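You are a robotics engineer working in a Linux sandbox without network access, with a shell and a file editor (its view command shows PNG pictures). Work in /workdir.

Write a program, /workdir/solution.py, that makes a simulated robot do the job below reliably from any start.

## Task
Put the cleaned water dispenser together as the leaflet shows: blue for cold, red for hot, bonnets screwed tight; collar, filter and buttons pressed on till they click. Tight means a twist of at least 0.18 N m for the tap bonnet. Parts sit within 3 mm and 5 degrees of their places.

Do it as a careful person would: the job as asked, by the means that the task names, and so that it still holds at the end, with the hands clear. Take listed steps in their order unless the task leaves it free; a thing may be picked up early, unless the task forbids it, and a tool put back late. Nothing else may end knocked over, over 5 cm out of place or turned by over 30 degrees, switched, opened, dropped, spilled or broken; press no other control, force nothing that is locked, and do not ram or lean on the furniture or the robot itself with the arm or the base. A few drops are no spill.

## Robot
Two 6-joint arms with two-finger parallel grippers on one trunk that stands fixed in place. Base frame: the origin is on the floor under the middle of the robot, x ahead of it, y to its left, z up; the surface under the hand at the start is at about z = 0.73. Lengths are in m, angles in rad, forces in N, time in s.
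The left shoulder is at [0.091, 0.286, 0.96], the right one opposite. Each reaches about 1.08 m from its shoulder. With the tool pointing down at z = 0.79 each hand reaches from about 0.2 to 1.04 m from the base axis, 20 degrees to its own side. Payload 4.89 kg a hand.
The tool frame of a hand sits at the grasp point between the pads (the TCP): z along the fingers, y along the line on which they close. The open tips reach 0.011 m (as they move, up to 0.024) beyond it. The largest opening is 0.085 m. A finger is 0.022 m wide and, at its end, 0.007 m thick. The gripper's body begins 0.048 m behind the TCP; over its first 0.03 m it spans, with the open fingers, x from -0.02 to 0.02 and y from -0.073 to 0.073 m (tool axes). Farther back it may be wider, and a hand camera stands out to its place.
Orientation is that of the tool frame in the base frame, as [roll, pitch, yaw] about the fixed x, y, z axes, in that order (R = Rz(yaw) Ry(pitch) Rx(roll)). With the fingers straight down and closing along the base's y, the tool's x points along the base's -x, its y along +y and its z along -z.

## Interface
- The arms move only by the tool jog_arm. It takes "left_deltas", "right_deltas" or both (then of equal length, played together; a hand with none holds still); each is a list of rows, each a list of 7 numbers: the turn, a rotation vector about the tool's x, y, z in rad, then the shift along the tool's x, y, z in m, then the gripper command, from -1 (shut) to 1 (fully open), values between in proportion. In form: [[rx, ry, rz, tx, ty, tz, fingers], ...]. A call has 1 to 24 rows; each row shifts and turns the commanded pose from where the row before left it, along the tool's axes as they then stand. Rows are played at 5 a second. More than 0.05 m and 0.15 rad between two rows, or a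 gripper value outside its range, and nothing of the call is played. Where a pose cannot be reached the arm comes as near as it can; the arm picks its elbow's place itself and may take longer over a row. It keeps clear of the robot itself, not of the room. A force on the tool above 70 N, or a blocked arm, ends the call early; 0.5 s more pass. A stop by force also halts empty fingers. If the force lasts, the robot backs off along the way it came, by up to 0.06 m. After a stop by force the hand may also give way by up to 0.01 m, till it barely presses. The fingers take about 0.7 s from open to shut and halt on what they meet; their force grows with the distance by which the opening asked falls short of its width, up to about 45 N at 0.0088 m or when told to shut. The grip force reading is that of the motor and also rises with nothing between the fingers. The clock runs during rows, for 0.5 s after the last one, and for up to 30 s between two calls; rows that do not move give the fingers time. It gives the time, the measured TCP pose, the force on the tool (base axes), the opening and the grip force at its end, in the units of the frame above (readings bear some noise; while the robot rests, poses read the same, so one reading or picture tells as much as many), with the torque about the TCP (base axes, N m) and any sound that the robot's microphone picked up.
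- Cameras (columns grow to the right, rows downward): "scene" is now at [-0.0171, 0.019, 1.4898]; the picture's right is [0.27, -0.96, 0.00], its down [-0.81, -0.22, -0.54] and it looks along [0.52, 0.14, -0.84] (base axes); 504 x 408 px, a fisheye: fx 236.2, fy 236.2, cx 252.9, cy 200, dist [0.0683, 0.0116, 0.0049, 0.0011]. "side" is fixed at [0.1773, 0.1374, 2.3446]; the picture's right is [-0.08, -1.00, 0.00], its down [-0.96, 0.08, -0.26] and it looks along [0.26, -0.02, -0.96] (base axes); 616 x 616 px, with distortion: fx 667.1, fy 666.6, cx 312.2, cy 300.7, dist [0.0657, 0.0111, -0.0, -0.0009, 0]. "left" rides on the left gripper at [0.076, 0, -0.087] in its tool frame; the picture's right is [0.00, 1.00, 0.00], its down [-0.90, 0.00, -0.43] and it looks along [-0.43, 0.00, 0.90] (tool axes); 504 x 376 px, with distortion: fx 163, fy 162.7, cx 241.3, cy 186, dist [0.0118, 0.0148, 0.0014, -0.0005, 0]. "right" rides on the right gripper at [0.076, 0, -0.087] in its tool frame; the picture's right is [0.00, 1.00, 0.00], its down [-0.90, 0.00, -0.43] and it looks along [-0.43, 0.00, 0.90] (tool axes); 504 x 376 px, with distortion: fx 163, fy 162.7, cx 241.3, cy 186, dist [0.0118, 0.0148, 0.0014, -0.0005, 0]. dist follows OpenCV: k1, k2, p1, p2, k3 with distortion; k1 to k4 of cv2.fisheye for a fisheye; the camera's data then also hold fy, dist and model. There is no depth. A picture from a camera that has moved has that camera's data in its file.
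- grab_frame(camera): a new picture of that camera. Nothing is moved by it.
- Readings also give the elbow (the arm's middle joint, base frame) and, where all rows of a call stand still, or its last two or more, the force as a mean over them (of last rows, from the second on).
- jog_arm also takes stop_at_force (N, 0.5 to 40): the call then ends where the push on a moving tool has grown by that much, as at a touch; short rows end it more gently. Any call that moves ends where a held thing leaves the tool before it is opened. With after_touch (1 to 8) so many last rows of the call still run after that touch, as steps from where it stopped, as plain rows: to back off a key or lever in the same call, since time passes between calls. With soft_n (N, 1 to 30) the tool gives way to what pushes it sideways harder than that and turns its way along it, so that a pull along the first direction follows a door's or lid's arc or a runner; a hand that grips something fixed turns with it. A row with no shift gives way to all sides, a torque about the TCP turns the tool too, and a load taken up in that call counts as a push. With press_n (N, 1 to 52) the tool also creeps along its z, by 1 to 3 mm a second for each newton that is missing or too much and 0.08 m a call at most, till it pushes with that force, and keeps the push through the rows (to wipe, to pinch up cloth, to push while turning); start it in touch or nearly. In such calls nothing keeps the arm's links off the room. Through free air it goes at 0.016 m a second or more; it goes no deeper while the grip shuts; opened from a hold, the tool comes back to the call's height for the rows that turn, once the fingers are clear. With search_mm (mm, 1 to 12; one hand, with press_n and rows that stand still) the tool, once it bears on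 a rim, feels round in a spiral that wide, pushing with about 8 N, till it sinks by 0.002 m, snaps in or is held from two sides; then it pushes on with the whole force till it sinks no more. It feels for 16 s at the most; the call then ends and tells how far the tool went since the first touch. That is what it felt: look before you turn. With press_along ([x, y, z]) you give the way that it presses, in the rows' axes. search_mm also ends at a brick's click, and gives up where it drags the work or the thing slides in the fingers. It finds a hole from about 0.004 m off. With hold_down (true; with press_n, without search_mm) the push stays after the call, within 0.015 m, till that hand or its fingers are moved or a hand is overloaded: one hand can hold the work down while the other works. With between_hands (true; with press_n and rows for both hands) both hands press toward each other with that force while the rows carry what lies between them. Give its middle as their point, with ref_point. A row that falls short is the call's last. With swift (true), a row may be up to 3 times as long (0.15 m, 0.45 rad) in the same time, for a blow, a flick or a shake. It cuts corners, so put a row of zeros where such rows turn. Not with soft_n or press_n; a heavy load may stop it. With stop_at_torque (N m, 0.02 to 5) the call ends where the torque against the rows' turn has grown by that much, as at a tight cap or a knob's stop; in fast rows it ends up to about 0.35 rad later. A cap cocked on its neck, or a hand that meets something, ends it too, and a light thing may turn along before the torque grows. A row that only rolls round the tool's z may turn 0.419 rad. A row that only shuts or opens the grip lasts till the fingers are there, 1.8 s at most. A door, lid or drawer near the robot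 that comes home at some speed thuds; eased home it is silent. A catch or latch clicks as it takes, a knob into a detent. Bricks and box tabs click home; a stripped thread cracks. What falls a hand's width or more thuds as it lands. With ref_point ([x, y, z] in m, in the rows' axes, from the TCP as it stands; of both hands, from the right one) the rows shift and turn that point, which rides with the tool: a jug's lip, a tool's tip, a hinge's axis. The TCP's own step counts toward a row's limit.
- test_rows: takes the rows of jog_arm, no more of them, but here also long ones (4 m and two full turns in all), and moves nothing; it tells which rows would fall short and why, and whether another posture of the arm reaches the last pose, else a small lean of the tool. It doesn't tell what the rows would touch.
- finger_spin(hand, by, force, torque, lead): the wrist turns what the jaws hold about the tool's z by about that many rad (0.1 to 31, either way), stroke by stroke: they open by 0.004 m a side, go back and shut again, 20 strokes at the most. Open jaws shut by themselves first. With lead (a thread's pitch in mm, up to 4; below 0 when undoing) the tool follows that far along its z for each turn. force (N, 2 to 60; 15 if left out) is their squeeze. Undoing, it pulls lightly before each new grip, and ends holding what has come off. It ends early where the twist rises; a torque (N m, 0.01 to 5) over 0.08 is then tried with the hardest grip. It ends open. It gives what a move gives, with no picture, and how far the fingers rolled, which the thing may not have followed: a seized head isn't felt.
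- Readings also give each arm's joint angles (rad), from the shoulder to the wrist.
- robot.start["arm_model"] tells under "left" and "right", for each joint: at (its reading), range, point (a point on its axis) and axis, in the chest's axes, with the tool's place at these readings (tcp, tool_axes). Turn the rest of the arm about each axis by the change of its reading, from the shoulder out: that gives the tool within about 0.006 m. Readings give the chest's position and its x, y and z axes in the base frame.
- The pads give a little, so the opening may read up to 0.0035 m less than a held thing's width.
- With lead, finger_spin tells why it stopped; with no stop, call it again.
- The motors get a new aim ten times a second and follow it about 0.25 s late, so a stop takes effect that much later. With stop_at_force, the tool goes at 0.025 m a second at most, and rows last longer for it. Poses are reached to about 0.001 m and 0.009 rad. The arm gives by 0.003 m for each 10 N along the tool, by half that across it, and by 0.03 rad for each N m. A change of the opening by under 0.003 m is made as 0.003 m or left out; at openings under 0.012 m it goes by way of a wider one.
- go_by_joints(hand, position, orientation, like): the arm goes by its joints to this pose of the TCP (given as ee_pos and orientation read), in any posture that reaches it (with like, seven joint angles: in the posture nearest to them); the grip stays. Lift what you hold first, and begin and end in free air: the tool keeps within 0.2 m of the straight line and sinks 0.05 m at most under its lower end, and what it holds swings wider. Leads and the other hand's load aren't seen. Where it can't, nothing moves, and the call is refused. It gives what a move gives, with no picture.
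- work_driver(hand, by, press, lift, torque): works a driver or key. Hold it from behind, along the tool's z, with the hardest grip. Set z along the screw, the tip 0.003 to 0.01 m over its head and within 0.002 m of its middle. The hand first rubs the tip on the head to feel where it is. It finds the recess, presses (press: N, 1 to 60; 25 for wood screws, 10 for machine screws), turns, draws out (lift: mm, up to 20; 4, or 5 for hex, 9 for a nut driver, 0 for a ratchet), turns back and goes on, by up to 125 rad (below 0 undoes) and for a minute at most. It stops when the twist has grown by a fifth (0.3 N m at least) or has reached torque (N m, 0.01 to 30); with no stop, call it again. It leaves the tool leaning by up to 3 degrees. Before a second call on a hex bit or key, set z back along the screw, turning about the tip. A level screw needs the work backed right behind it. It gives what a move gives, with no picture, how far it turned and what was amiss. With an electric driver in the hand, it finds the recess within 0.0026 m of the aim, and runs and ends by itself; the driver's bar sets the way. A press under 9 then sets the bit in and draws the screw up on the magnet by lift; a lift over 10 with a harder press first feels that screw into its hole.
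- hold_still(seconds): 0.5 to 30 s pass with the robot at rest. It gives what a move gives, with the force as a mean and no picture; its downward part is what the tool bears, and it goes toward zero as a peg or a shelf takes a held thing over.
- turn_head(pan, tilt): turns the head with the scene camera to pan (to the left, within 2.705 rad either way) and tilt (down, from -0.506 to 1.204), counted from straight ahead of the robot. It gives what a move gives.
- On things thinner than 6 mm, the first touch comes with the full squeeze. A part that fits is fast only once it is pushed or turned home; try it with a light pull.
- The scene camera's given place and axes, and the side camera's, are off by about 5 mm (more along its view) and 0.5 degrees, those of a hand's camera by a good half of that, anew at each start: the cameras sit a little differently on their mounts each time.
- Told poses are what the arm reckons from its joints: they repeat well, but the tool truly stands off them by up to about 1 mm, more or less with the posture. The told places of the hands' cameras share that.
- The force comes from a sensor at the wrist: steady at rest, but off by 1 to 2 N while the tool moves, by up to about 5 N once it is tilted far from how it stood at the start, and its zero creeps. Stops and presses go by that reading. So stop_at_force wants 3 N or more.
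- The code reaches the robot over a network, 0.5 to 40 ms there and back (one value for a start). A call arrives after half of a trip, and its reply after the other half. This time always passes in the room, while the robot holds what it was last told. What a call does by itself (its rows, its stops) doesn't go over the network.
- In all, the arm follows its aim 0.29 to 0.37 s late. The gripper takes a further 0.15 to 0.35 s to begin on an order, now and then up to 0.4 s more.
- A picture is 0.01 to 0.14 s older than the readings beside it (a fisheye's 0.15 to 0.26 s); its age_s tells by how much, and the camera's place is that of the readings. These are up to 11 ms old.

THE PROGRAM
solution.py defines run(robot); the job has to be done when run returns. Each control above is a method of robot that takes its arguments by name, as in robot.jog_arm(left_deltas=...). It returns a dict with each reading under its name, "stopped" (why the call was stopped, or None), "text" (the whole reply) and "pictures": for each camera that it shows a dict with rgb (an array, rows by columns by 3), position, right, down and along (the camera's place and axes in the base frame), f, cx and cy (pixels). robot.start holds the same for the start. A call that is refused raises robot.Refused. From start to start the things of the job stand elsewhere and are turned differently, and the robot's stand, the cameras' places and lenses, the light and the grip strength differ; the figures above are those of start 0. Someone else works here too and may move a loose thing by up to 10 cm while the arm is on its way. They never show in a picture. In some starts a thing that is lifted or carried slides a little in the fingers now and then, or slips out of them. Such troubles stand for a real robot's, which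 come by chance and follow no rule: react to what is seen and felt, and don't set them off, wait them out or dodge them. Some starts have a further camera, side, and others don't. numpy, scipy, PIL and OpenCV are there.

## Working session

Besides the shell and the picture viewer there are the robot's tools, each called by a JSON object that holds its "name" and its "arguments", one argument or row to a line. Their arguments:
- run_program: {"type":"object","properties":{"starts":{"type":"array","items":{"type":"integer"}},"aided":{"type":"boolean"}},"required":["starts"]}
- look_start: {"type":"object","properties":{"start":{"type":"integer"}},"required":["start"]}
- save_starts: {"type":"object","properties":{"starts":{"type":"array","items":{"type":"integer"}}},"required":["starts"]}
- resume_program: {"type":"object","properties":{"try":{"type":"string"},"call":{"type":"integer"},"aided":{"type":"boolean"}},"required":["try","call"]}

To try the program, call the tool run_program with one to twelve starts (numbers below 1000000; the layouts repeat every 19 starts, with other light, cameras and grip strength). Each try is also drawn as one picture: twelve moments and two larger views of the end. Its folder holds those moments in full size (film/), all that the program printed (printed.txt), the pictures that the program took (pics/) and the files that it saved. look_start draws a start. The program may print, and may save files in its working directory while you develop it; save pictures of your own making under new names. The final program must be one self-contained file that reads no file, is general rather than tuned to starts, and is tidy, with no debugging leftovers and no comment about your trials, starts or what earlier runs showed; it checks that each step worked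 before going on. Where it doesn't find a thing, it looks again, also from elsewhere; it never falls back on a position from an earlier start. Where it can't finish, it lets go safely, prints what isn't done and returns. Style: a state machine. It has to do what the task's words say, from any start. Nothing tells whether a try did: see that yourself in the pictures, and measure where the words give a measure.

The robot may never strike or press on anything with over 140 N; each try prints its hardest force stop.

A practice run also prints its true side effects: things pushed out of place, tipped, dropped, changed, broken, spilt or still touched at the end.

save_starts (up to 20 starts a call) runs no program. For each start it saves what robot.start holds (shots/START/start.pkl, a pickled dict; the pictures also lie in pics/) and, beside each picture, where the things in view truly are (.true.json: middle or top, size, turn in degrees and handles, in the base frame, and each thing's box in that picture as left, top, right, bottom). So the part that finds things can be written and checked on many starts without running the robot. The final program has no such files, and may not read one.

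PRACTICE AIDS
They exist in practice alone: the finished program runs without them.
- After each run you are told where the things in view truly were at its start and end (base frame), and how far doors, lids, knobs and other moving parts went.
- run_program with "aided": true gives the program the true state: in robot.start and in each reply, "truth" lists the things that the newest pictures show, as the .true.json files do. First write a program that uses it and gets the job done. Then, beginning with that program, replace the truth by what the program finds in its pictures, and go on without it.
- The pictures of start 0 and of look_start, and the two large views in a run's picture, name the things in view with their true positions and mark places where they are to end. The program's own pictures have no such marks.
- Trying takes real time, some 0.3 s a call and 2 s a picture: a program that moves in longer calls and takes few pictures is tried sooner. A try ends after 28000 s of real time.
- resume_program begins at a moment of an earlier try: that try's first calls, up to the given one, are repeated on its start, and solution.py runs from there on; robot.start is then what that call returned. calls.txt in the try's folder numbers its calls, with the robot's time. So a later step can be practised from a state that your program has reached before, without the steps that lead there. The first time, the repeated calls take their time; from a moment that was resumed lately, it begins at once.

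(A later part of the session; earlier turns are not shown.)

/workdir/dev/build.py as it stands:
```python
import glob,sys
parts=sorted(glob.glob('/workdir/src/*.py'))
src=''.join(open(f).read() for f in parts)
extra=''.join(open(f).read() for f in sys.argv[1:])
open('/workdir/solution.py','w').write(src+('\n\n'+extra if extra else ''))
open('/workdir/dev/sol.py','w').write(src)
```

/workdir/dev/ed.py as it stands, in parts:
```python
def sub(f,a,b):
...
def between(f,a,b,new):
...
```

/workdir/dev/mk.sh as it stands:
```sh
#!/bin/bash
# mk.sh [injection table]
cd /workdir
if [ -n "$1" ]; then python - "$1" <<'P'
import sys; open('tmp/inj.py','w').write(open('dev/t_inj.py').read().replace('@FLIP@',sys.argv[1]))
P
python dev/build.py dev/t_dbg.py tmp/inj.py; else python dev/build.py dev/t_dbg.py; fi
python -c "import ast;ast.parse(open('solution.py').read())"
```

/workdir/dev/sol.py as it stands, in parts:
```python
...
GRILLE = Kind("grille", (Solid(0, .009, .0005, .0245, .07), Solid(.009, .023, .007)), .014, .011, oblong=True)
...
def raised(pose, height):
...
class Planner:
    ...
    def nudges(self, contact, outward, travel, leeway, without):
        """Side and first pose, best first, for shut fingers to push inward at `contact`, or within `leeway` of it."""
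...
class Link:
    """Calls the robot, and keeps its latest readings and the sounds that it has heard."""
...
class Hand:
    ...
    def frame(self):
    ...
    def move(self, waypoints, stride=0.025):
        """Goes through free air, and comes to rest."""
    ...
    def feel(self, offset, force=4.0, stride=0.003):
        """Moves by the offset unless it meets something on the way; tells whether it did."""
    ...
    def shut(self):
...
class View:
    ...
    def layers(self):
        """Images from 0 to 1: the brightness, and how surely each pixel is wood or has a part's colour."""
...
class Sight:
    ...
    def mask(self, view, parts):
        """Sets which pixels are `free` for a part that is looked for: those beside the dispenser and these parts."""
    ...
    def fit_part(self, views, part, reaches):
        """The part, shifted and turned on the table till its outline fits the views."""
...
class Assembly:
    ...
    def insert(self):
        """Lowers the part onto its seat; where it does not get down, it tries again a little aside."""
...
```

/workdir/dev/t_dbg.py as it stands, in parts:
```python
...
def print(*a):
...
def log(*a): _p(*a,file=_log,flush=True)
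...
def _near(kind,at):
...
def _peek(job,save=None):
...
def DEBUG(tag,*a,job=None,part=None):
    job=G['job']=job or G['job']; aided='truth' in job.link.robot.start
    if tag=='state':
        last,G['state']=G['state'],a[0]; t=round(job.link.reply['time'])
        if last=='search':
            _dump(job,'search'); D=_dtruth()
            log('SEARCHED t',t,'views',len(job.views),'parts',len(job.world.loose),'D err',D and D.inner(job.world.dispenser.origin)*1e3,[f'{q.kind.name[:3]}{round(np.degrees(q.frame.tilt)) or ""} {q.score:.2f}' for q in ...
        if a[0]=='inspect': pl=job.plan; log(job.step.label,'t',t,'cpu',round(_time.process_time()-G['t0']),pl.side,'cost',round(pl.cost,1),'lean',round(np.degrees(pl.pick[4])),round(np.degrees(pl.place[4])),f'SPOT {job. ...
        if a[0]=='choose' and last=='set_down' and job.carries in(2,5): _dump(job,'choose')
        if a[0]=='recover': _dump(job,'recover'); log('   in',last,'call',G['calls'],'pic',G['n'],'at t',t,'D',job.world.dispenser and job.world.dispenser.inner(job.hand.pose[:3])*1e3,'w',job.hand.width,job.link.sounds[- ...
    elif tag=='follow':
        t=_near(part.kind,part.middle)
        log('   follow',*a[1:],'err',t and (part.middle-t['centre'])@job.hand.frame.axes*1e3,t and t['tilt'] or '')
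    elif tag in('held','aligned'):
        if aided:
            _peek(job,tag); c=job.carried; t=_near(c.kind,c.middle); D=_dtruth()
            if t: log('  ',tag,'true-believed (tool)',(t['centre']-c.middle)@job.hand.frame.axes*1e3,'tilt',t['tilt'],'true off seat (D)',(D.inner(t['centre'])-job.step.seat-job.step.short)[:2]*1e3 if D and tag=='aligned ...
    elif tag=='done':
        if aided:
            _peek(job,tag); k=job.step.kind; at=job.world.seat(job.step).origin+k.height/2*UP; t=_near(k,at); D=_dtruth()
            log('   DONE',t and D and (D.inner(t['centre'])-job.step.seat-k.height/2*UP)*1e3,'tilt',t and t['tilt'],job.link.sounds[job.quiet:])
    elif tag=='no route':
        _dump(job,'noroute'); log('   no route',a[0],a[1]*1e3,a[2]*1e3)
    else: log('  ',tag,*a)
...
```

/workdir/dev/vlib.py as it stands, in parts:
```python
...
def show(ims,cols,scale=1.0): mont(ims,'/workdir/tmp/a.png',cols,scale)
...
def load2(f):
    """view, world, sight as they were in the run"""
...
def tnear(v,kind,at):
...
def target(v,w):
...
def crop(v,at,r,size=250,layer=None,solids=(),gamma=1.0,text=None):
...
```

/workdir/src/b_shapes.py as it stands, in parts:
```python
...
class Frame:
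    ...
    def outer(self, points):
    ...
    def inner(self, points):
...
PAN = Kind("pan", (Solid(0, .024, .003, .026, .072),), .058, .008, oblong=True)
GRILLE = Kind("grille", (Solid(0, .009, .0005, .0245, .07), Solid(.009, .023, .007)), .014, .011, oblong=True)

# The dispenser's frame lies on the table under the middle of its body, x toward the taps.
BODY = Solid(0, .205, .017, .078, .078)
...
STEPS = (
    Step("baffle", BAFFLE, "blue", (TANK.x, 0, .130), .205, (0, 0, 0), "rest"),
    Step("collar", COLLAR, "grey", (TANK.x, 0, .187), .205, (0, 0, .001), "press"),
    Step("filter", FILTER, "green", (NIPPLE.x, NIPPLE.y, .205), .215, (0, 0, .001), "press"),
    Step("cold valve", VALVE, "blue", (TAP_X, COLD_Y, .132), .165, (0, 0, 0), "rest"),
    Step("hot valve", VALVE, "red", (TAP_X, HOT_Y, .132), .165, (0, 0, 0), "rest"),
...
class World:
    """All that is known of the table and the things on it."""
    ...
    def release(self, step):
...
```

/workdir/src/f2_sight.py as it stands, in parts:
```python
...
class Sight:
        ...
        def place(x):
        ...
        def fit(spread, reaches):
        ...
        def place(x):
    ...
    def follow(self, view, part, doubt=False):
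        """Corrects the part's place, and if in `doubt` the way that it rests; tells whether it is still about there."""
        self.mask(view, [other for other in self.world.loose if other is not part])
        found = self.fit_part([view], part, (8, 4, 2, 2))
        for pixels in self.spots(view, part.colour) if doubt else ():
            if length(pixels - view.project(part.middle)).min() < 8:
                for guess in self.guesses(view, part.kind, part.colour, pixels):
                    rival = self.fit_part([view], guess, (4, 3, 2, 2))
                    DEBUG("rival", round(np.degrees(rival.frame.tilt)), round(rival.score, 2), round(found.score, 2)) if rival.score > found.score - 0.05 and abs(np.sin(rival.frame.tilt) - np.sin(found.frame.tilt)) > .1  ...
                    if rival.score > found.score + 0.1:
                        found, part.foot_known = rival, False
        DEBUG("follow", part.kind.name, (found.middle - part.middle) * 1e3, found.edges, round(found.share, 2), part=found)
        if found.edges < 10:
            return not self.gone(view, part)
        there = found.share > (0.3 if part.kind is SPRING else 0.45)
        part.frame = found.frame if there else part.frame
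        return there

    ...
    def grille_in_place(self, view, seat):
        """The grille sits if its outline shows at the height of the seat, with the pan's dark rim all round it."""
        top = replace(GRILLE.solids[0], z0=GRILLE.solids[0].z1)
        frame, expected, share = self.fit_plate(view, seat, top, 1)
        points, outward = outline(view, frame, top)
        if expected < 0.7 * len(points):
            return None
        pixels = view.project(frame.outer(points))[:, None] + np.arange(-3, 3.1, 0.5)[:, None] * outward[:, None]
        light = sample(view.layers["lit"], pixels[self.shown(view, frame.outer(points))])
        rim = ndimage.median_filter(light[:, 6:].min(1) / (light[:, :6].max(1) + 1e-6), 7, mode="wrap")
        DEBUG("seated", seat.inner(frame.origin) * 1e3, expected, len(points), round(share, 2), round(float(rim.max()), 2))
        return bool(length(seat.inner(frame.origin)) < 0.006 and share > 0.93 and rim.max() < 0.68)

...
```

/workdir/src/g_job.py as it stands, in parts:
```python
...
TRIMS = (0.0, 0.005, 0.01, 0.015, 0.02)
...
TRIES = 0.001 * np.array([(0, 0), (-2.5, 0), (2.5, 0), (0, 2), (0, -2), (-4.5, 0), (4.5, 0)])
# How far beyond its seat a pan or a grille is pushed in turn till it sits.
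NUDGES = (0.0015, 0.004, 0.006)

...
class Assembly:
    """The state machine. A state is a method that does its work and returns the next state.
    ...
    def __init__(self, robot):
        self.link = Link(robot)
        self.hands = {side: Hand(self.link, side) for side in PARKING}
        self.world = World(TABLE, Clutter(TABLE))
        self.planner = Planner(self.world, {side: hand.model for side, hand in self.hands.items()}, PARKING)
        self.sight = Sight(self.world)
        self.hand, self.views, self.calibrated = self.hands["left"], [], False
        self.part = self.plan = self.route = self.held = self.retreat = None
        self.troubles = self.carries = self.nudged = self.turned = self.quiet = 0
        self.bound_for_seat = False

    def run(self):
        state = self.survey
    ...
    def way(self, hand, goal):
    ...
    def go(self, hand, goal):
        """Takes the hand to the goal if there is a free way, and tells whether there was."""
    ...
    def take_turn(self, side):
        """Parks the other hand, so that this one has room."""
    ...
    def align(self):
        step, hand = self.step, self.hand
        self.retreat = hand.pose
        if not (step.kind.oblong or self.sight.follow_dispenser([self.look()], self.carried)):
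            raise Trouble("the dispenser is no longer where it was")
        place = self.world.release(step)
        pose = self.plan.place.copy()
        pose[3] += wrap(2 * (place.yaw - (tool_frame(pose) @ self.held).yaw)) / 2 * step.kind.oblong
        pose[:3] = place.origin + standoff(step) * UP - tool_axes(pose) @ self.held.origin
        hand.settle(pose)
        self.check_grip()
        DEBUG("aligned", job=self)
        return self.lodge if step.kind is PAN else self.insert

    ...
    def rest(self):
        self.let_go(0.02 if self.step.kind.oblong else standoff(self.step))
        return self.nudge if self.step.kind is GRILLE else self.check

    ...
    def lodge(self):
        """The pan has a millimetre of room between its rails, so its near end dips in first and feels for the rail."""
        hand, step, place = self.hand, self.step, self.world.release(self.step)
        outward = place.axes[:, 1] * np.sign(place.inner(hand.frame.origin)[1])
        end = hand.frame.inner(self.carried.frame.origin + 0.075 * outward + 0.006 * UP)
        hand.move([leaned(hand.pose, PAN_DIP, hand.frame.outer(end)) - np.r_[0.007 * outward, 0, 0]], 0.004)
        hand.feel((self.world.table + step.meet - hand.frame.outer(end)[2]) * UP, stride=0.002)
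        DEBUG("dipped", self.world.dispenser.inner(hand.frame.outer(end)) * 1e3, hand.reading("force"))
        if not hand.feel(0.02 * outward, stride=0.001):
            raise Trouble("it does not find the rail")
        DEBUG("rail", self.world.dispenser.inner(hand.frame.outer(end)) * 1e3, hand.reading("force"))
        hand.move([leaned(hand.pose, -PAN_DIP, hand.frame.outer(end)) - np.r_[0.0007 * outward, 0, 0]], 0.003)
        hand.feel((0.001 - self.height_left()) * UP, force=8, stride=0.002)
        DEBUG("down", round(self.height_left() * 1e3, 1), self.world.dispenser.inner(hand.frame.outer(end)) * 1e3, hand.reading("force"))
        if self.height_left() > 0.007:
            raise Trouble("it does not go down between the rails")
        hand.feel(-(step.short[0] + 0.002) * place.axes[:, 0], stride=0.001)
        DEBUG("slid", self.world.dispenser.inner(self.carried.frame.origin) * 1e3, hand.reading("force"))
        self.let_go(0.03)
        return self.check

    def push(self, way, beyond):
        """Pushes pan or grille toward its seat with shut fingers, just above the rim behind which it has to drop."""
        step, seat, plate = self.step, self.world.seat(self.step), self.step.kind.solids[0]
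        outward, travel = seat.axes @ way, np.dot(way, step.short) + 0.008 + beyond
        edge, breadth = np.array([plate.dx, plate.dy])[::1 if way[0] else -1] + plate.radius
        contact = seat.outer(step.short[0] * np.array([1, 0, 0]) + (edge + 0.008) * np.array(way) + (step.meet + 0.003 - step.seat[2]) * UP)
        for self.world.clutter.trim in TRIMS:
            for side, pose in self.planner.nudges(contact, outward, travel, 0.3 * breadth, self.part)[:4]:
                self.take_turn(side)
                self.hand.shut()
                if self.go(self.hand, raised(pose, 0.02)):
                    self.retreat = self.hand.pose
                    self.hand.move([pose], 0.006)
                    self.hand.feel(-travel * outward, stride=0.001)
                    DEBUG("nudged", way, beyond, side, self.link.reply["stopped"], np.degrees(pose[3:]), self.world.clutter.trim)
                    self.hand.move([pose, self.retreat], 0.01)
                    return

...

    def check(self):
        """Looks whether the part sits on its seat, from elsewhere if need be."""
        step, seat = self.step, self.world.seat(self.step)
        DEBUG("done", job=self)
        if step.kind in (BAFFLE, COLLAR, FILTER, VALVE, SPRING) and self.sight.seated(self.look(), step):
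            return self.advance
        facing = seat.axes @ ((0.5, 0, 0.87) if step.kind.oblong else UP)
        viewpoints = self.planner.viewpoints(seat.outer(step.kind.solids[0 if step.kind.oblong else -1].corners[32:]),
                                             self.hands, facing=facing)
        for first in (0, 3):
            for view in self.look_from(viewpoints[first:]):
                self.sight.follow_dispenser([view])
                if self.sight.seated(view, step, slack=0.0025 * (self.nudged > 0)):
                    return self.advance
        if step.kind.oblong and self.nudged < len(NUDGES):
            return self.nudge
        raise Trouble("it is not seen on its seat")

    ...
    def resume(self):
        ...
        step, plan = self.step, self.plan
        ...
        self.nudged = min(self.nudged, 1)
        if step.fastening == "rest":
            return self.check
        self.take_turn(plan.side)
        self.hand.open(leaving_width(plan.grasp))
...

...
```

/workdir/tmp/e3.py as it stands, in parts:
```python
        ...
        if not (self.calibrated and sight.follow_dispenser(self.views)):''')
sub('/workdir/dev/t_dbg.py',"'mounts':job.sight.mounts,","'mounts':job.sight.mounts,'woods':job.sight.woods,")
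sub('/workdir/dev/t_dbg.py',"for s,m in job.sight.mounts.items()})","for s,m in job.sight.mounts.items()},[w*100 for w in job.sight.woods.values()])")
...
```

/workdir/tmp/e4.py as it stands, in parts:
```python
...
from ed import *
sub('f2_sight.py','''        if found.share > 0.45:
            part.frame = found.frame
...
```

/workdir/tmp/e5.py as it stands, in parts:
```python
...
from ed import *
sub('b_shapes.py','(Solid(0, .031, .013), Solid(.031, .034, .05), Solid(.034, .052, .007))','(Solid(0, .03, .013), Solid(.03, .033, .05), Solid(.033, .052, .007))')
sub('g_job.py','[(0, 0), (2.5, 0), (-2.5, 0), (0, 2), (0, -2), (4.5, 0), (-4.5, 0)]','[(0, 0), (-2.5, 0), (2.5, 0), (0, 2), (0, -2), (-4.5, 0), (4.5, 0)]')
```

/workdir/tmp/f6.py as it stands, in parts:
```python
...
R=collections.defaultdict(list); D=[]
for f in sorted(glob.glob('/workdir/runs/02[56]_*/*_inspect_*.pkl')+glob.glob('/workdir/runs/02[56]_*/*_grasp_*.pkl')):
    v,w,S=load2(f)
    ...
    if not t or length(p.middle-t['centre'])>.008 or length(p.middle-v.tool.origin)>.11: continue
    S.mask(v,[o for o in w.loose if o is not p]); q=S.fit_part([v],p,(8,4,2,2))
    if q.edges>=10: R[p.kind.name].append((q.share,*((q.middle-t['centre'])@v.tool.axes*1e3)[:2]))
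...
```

View /workdir/tmp/a.png

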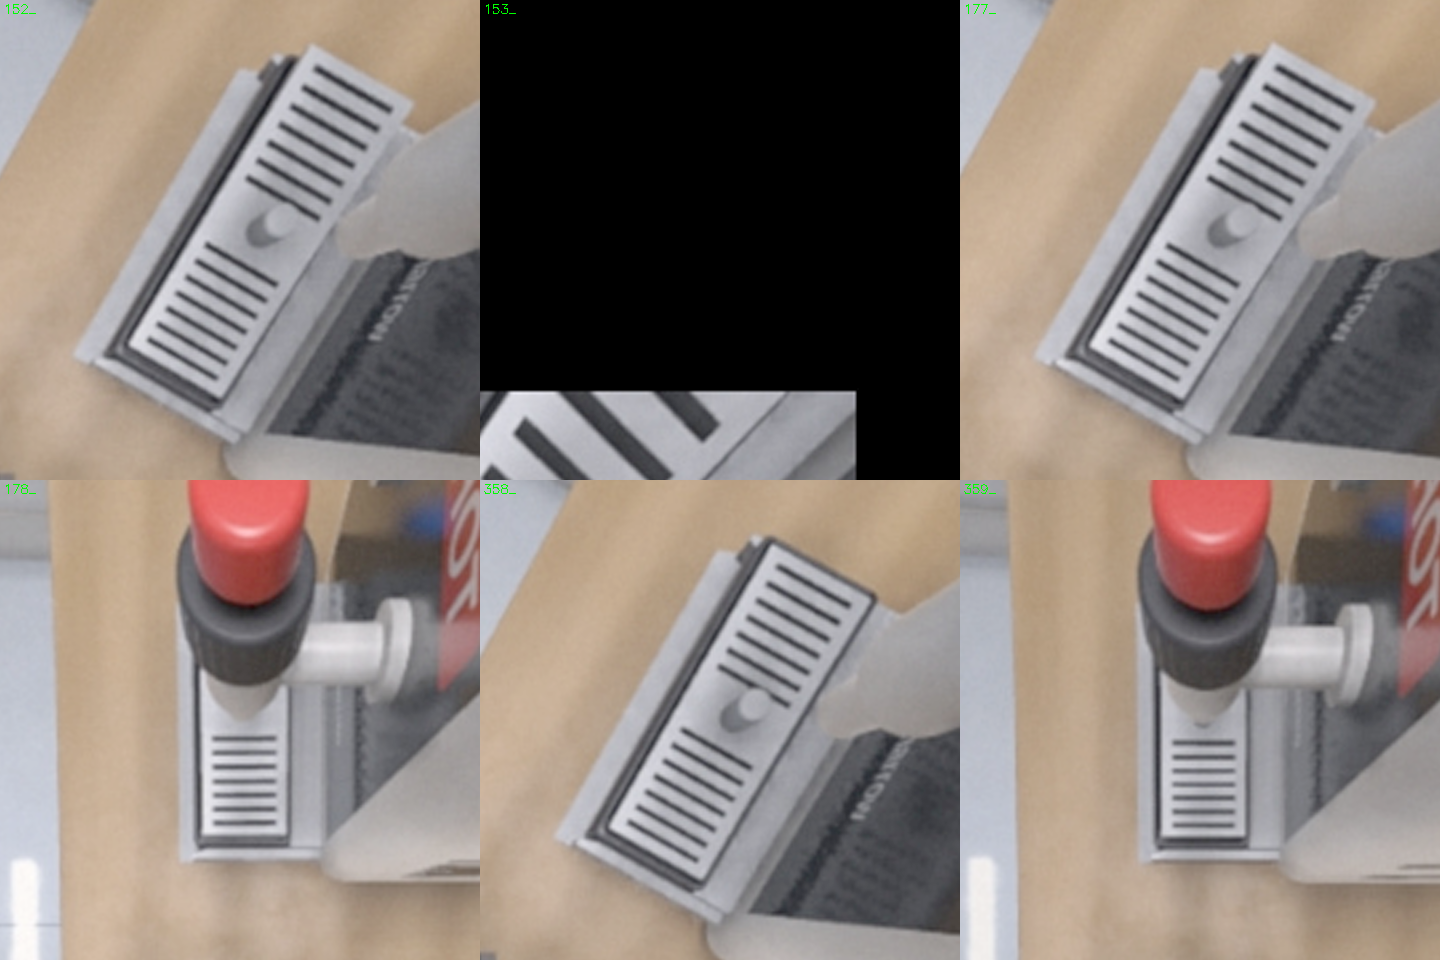

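```bash
cd /workdir; export OMP_NUM_THREADS=1 OPENBLAS_NUM_THREADS=1; head -3 runs/027_start169/calls.txt; awk '$0 ~ /(10[0-4][0-9]|11[4-7][0-9])\.?[0-9]* s/' runs/027_start169/calls.txt | cut -c1-200 | head -50; grep -h "snap at" logs/02[567]_*.txt | sort | uniq -c; grep "snap at" logs/027_start169.txt; cat > tmp/c3.py <<'E'
import sys; sys.path.insert(0,'/workdir/dev')
from vlib import *
ims=[]; fs=sorted(glob.glob('/workdir/runs/027_start166/*_inspect_grille.pkl'))
for f in fs[:1]+fs[-1:]:
    v,w,S=load2(f); p=target(v,w); S.mask(v,[]); q=S.fit_part([v],p,(8,4,2,2)); t=tnear(v,GRILLE,p.middle); print(t,p.middle,np.degrees(p.frame.yaw))
    v.layers['free']=v.free
    for l in (None,'grey','free'): ims.append(crop(v,p.middle,100,500,l,[(p.frame,GRILLE.solids,(0,255,0)),(q.frame,GRILLE.solids,(0,0,255))]))
show(ims,3)
E
python tmp/c3.py
```

```text
1 0.2 s test_rows
2 4.4 s jog_arm
3 4.4 s test_rows
508 1000.4 s jog_arm
509 1001.6 s jog_arm
510 1001.6 s grab_frame
511 1004.0 s jog_arm
512 1006.0 s jog_arm
513 1008.1 s jog_arm
514 1010.1 s jog_arm
515 1012.2 s jog_arm
516 1012.2 s grab_frame
517 1014.7 s jog_arm
518 1016.2 s jog_arm
519 1017.8 s jog_arm
520 1019.5 s jog_arm
521 1021.5 s jog_arm
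522 1022.9 s jog_arm
523 1024.6 s jog_arm
524 1026.2 s jog_arm
525 1027.9 s jog_arm
526 1029.5 s jog_arm
527 1031.2 s jog_arm
528 1032.2 s jog_arm
529 1033.8 s jog_arm
530 1033.9 s test_rows
531 1039.3 s jog_arm
532 1041.2 s jog_arm
533 1043.2 s jog_arm
534 1045.1 s jog_arm
535 1045.1 s test_rows
536 1047.9 s jog_arm
537 1048.0 s grab_frame
538 1048.0 s test_rows
591 1140.6 s jog_arm
592 1141.6 s jog_arm
593 1141.6 s grab_frame
594 1144.5 s jog_arm
595 1144.5 s test_rows
596 1150.0 s jog_arm
597 1152.4 s jog_arm
598 1154.2 s jog_arm
599 1155.9 s jog_arm
600 1157.3 s jog_arm
601 1159.2 s jog_arm
602 1159.2 s grab_frame
603 1159.7 s test_rows
604 1163.6 s jog_arm
605 1163.6 s grab_frame
606 1164.8 s test_rows
607 1170.3 s jog_arm
608 1172.0 s jog_arm
609 1173.4 s jog_arm
     26    snap at 15
     70    snap at 25
     37    snap at 35
   snap at 25
   snap at 35
   snap at 25
{'name': 'drip grille', 'centre': [0.653, -0.297, 0.741], 'size': [0.141, 0.05, 0.023], 'yaw': 118.0, 'tilt': 0, 'foot_top_z': [0.73, 0.753]} [ 0.65 -0.3   0.74] -151.73225090843206
{'name': 'drip grille', 'centre': [0.653, -0.297, 0.741], 'size': [0.141, 0.05, 0.023], 'yaw': 118.0, 'tilt': 0, 'foot_top_z': [0.73, 0.753]} [ 0.65 -0.3   0.74] -151.65127522088156
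```

View /workdir/tmp/a.png

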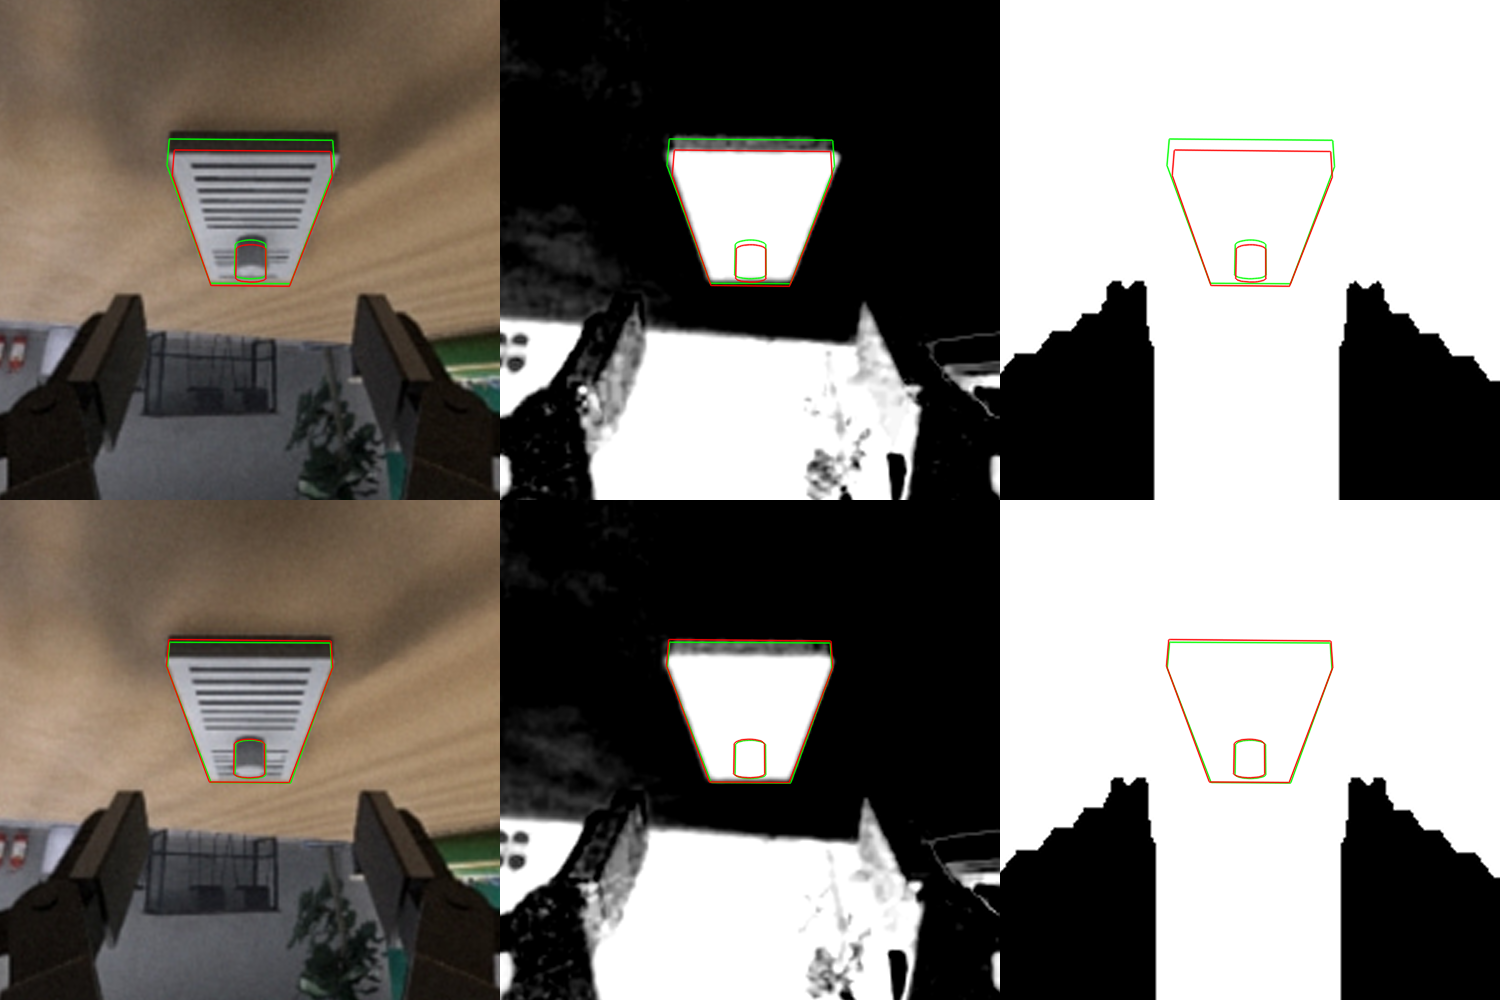

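```bash
cd /workdir; cat > tmp/t_press.py <<'E'


def run(robot):
    np.set_printoptions(precision=1, suppress=True)
    link = Link(robot) if 'arm_model' in robot.start else None
    r = robot.start
    def show(tag, r):
        print(tag, np.array(r['left_ee_pos']) * 1e3, np.array(r['left_force']), r['stopped'] if 'stopped' in r else '', [l for l in r['text'].splitlines() if l.startswith('heard')])
    show('start', r)
    axes = Rotation.from_euler('xyz', r['left_orientation']).as_matrix()
    for force in (15, 25, 35, 44, 52):
        r = robot.jog_arm(left_deltas=[[0, 0, 0, 0, 0, 0, -1]] * 5, press_n=force, press_along=(-axes[2]).tolist())
        show(force, r)
    for k in range(3):
        r = robot.jog_arm(left_deltas=[[0, 0, 0, *(0.003 * axes[2]).tolist(), -1]] * 3)
        show('up', r)
E
python dev/build.py tmp/t_press.py
```

```text
(no output)
```

{"name": "resume_program", "arguments": {
  "try": "027_start169",
  "call": 522,
  "aided": true
}}

```text
start 169: the program ran to its end; ended at 1035 s after 8 calls; force stops 0; side effects: none; picture: runs/028_start169/film.png
truly, at the start (base frame, m): tank baffle middle [0.672, 0.421, 0.756], turned 130.0 degrees; tap valve middle [0.738, -0.1, 0.759], turned -105.0 degrees; tap spring middle [0.639, 0.244, 0.742], turned 42.0 degrees; tap valve middle [0.58, 0.152, 0.759], turned -125.0 degrees; tap spring middle [0.731, 0.229, 0.742], turned -53.0 degrees; drip pan middle [0.457, 0.225, 0.742], turned -118.0 degrees; drip grille middle [0.528, -0.396, 0.741], turned -179.0 degrees; bottle collar middle [0.704, -0.359, 0.758], turned -97.0 degrees; air filter middle [0.456, -0.321, 0.743], turned -90.0 degrees; tap bonnet middle [0.459, -0.188, 0.74], turned -82.0 degrees; tap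 button middle [0.764, 0.083, 0.738], turned 165.0 degrees; tap bonnet middle [0.382, -0.172, 0.74], turned 169.0 degrees; tap button middle [0.411, -0.374, 0.738], turned 33.0 degrees; desk water dispenser middle [0.57, 0.0, 0.837], turned -90.0 degrees
truly, at the end (base frame, m): tank baffle middle [0.617, -0.001, 0.886], turned 126.0 degrees; tap valve middle [0.469, 0.033, 0.891], turned 114.0 degrees; tap spring middle [0.469, 0.033, 0.888], turned 31.0 degrees; tap valve middle [0.47, -0.036, 0.891], turned -70.0 degrees; tap spring middle [0.47, -0.037, 0.888], turned -42.0 degrees; drip pan middle [0.457, 0.225, 0.742], turned -118.0 degrees; drip grille middle [0.528, -0.396, 0.741], turned -179.0 degrees; bottle collar middle [0.617, 0.0, 0.945], turned -100.0 degrees; air filter middle [0.545, -0.073, 0.948], turned -93.0 degrees; tap bonnet middle [0.47, -0.036, 0.895], turned -83.0 degrees; tap button middle [0.47, 0.033, 0.919], turned -148.0 degrees; tap bonnet middle [0.47, 0.034, 0.895], turned -179.0 degrees; tap button middle [0.411, -0.374, 0.738], turned 33.0 degrees; desk water dispenser middle [0.57, -0.001, 0.837], turned -90.0 degrees
start [464.8  33.3 954.1] [-0.2 -0.1  1. ] stopped in row 4 (left hand): the force on the tool changed by as much as was asked; the commanded pose now lies on the row's line, as far along as the tool got []
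15 [465.8  33.2 953.2] [-2.8  2.3 15.6] None []
25 [466.3  32.9 952.3] [-2.5  2.3 25.7] None []
35 [466.4  32.8 952.2] [-4.5  3.5 35.2] None []
44 [466.5  32.8 952.1] [-6.5  4.4 44.8] None []
52 [466.4  33.  952.1] [-7.8  2.9 51.9] None []
up [466.6  33.  952.2] [-3.   0.4 31.5] None []
up [466.7  33.  952.5] [ 1.1  0.4 10. ] None []
up [465.6  33.3 958.1] [-0.2 -0.5 -2. ] None []
```

```bash
cd /workdir; export OMP_NUM_THREADS=1 OPENBLAS_NUM_THREADS=1; rm -rf runs/028_*; cat > tmp/e6.py <<'E'
import sys; sys.path.insert(0,'/workdir/dev')
from ed import *
sub('b_shapes.py','''.014, .011, oblong=True)
''','''.014, .011, oblong=True)
GRILLE_TOP = replace(GRILLE, solids=(replace(GRILLE.solids[0], z0=GRILLE.solids[0].z1), GRILLE.solids[1]))
''')
sub('f2_sight.py','''        top = replace(GRILLE.solids[0], z0=GRILLE.solids[0].z1)
''','''        top = GRILLE_TOP.solids[0]
''')
sub('f2_sight.py','''        found = self.fit_part([view], part, (8, 4, 2, 2))
''','''        shapes = (GRILLE, GRILLE_TOP) if part.kind is GRILLE else (part.kind,)  # its sides may be lost in shadow
        found = max((self.fit_part([view], replace(part, kind=kind), (8, 4, 2, 2)) for kind in shapes), key=lambda fit: fit.share)
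''')
sub('g_job.py','NUDGES = (0.0015, 0.004, 0.006)','NUDGES = (0.003, 0.005, 0.007)')
sub('g_job.py','''        place = self.world.release(step)
        pose = self.plan.place.copy()
''','''        place = self.world.release(step)
        self.near_end = np.sign(place.inner(hand.frame.origin)[1])
        place.origin += place.axes[:, 1] * self.near_end * GRILLE_SHORT * (step.kind is GRILLE)
        pose = self.plan.place.copy()
''')
sub('g_job.py','''# How far beyond its seat''','''# The grille is laid on the pan's rim this far toward the hand, so that a push from that end makes it drop in.
GRILLE_SHORT = 0.004
# How far beyond its seat''')
sub('g_job.py','''        self.bound_for_seat = False

    def run''','''        self.bound_for_seat, self.near_end = False, 1

    def run''')
sub('g_job.py','''outward = place.axes[:, 1] * np.sign(place.inner(hand.frame.origin)[1])''','''outward = place.axes[:, 1] * self.near_end''')
between('g_job.py','    def push(self','    def check(self)','''    def push(self, way, beyond, trims=TRIMS):
        """Pushes pan or grille toward its seat with shut fingers, just above the rim behind which it has to drop."""
        step, seat, plate = self.step, self.world.seat(self.step), self.step.kind.solids[0]
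        lead = 0.008 + GRILLE_SHORT * (way[1] == self.near_end)
        outward, travel = seat.axes @ way, np.dot(way, step.short) + lead + beyond
        edge, breadth = np.array([plate.dx, plate.dy])[::1 if way[0] else -1] + plate.radius
        contact = seat.outer((step.short[0], 0, step.meet + 0.003 - step.seat[2]) + (edge + lead) * np.array(way))
        for self.world.clutter.trim in trims:
            for side, pose in self.planner.nudges(contact, outward, travel, 0.3 * breadth, self.part)[:4]:
                self.take_turn(side)
                self.hand.shut()
                if self.go(self.hand, raised(pose, 0.02)):
                    self.retreat = self.hand.pose
                    self.hand.move([pose], 0.006)
                    self.hand.feel(-travel * outward, stride=0.001)
                    DEBUG("nudged", way, beyond, side, bool(self.link.reply["stopped"]), np.degrees(pose[3:]), self.world.clutter.trim, round((self.hand.pose - pose)[:3] @ -outward * 1e3 - (travel - beyond) * 1e3, 1))
                    self.hand.move([pose, self.retreat], 0.01)
                    DEBUG("peek")
                    return
        self.world.clutter.trim = 0.0

    def nudge(self):
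        """Pushes the part lengthwise, so that it drops in at the back, then back to the middle, and then from the front."""
        beyond = NUDGES[self.nudged]
        self.nudged += 1
        self.push((0, self.near_end, 0), beyond)
        self.push((0, -self.near_end, 0), beyond - NUDGES[0], TRIMS[:2])
        self.push((1, 0, 0), beyond + 0.001)
        return self.check

''')
sub('g_job.py','''        if step.fastening == "rest":
            return self.check''','''        if step.fastening == "rest":
            self.part.frame = self.world.seat(step)
            return self.check''')
sub('g_job.py','''        return self.nudge if self.step.kind is GRILLE else self.check''','''        DEBUG("peek") if self.step.kind is GRILLE else None
        return self.nudge if self.step.kind is GRILLE else self.check''')
sub('/workdir/dev/t_dbg.py',"""    elif tag=='no route':""","""    elif tag=='peek':
        if aided:
            _peek(job); S=job.world.seat(STEPS[0] if STEPS[0].kind is PAN else STEPS[11]); g=_near(GRILLE,S.origin); p=_near(PAN,S.origin)
            if g and p: log('      grille-pan',(np.array(g['centre'])-p['centre']-(0,0,.014))@S.axes*1e3*(1,job.near_end,1),'tilt',g['tilt'],'yaw',(g['yaw']-p['yaw']+90)%180-90,'pan-seat',S.inner(p['centre'])[:2]*1e3*(1,job.near_end))
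    elif tag=='no route':""")
E
python tmp/e6.py; cat > dev/t_plates.py <<'E'

_ALL=STEPS; STEPS=_ALL[11:]+_ALL[:11]
_bodies=World.bodies
World.bodies=lambda self,without=None: _bodies(self,without)+([(s.kind,self.seat(s)) for s in _ALL[1:11]] if self.dispenser and self.loose else [])
_adv=Assembly.advance
def _advance(self):
    nxt=_adv(self)
    return self.finish if len(self.world.fitted)==2 else nxt
_advance.__name__='advance'; Assembly.advance=_advance
MOST_TROUBLES=1
E
dev/mk.sh; sed -i 's/02\[56\]_\*\/\*_inspect_\*.pkl/02[67]_*\/*_inspect_grille.pkl/; s/02\[56\]_\*\/\*_grasp_\*.pkl/02[67]_*\/*_grasp_grille.pkl/; s/S.mask(v,\[o for o in w.loose if o is not p\]); q=S.fit_part(\[v\],p,(8,4,2,2))/L=[]; import sol; sol.DEBUG=lambda *a,part=None: L.append(part); S.follow(v,p); q=L[-1]/' tmp/f6.py; python tmp/f6.py | head -3; python dev/build.py dev/t_dbg.py dev/t_plates.py
```

```text
grille 70 share min [0.91 0.91 0.92 0.93] med 1.0 err mean [ 0.51 -0.03] sd [1.62 0.76] max [5.65 2.19]
[-0.02 -0.03  0.04] 026_start159/107_inspect_grille.pkl
[-0.01 -0.02  0.01] 026_start159/108_grasp_grille.pkl
```

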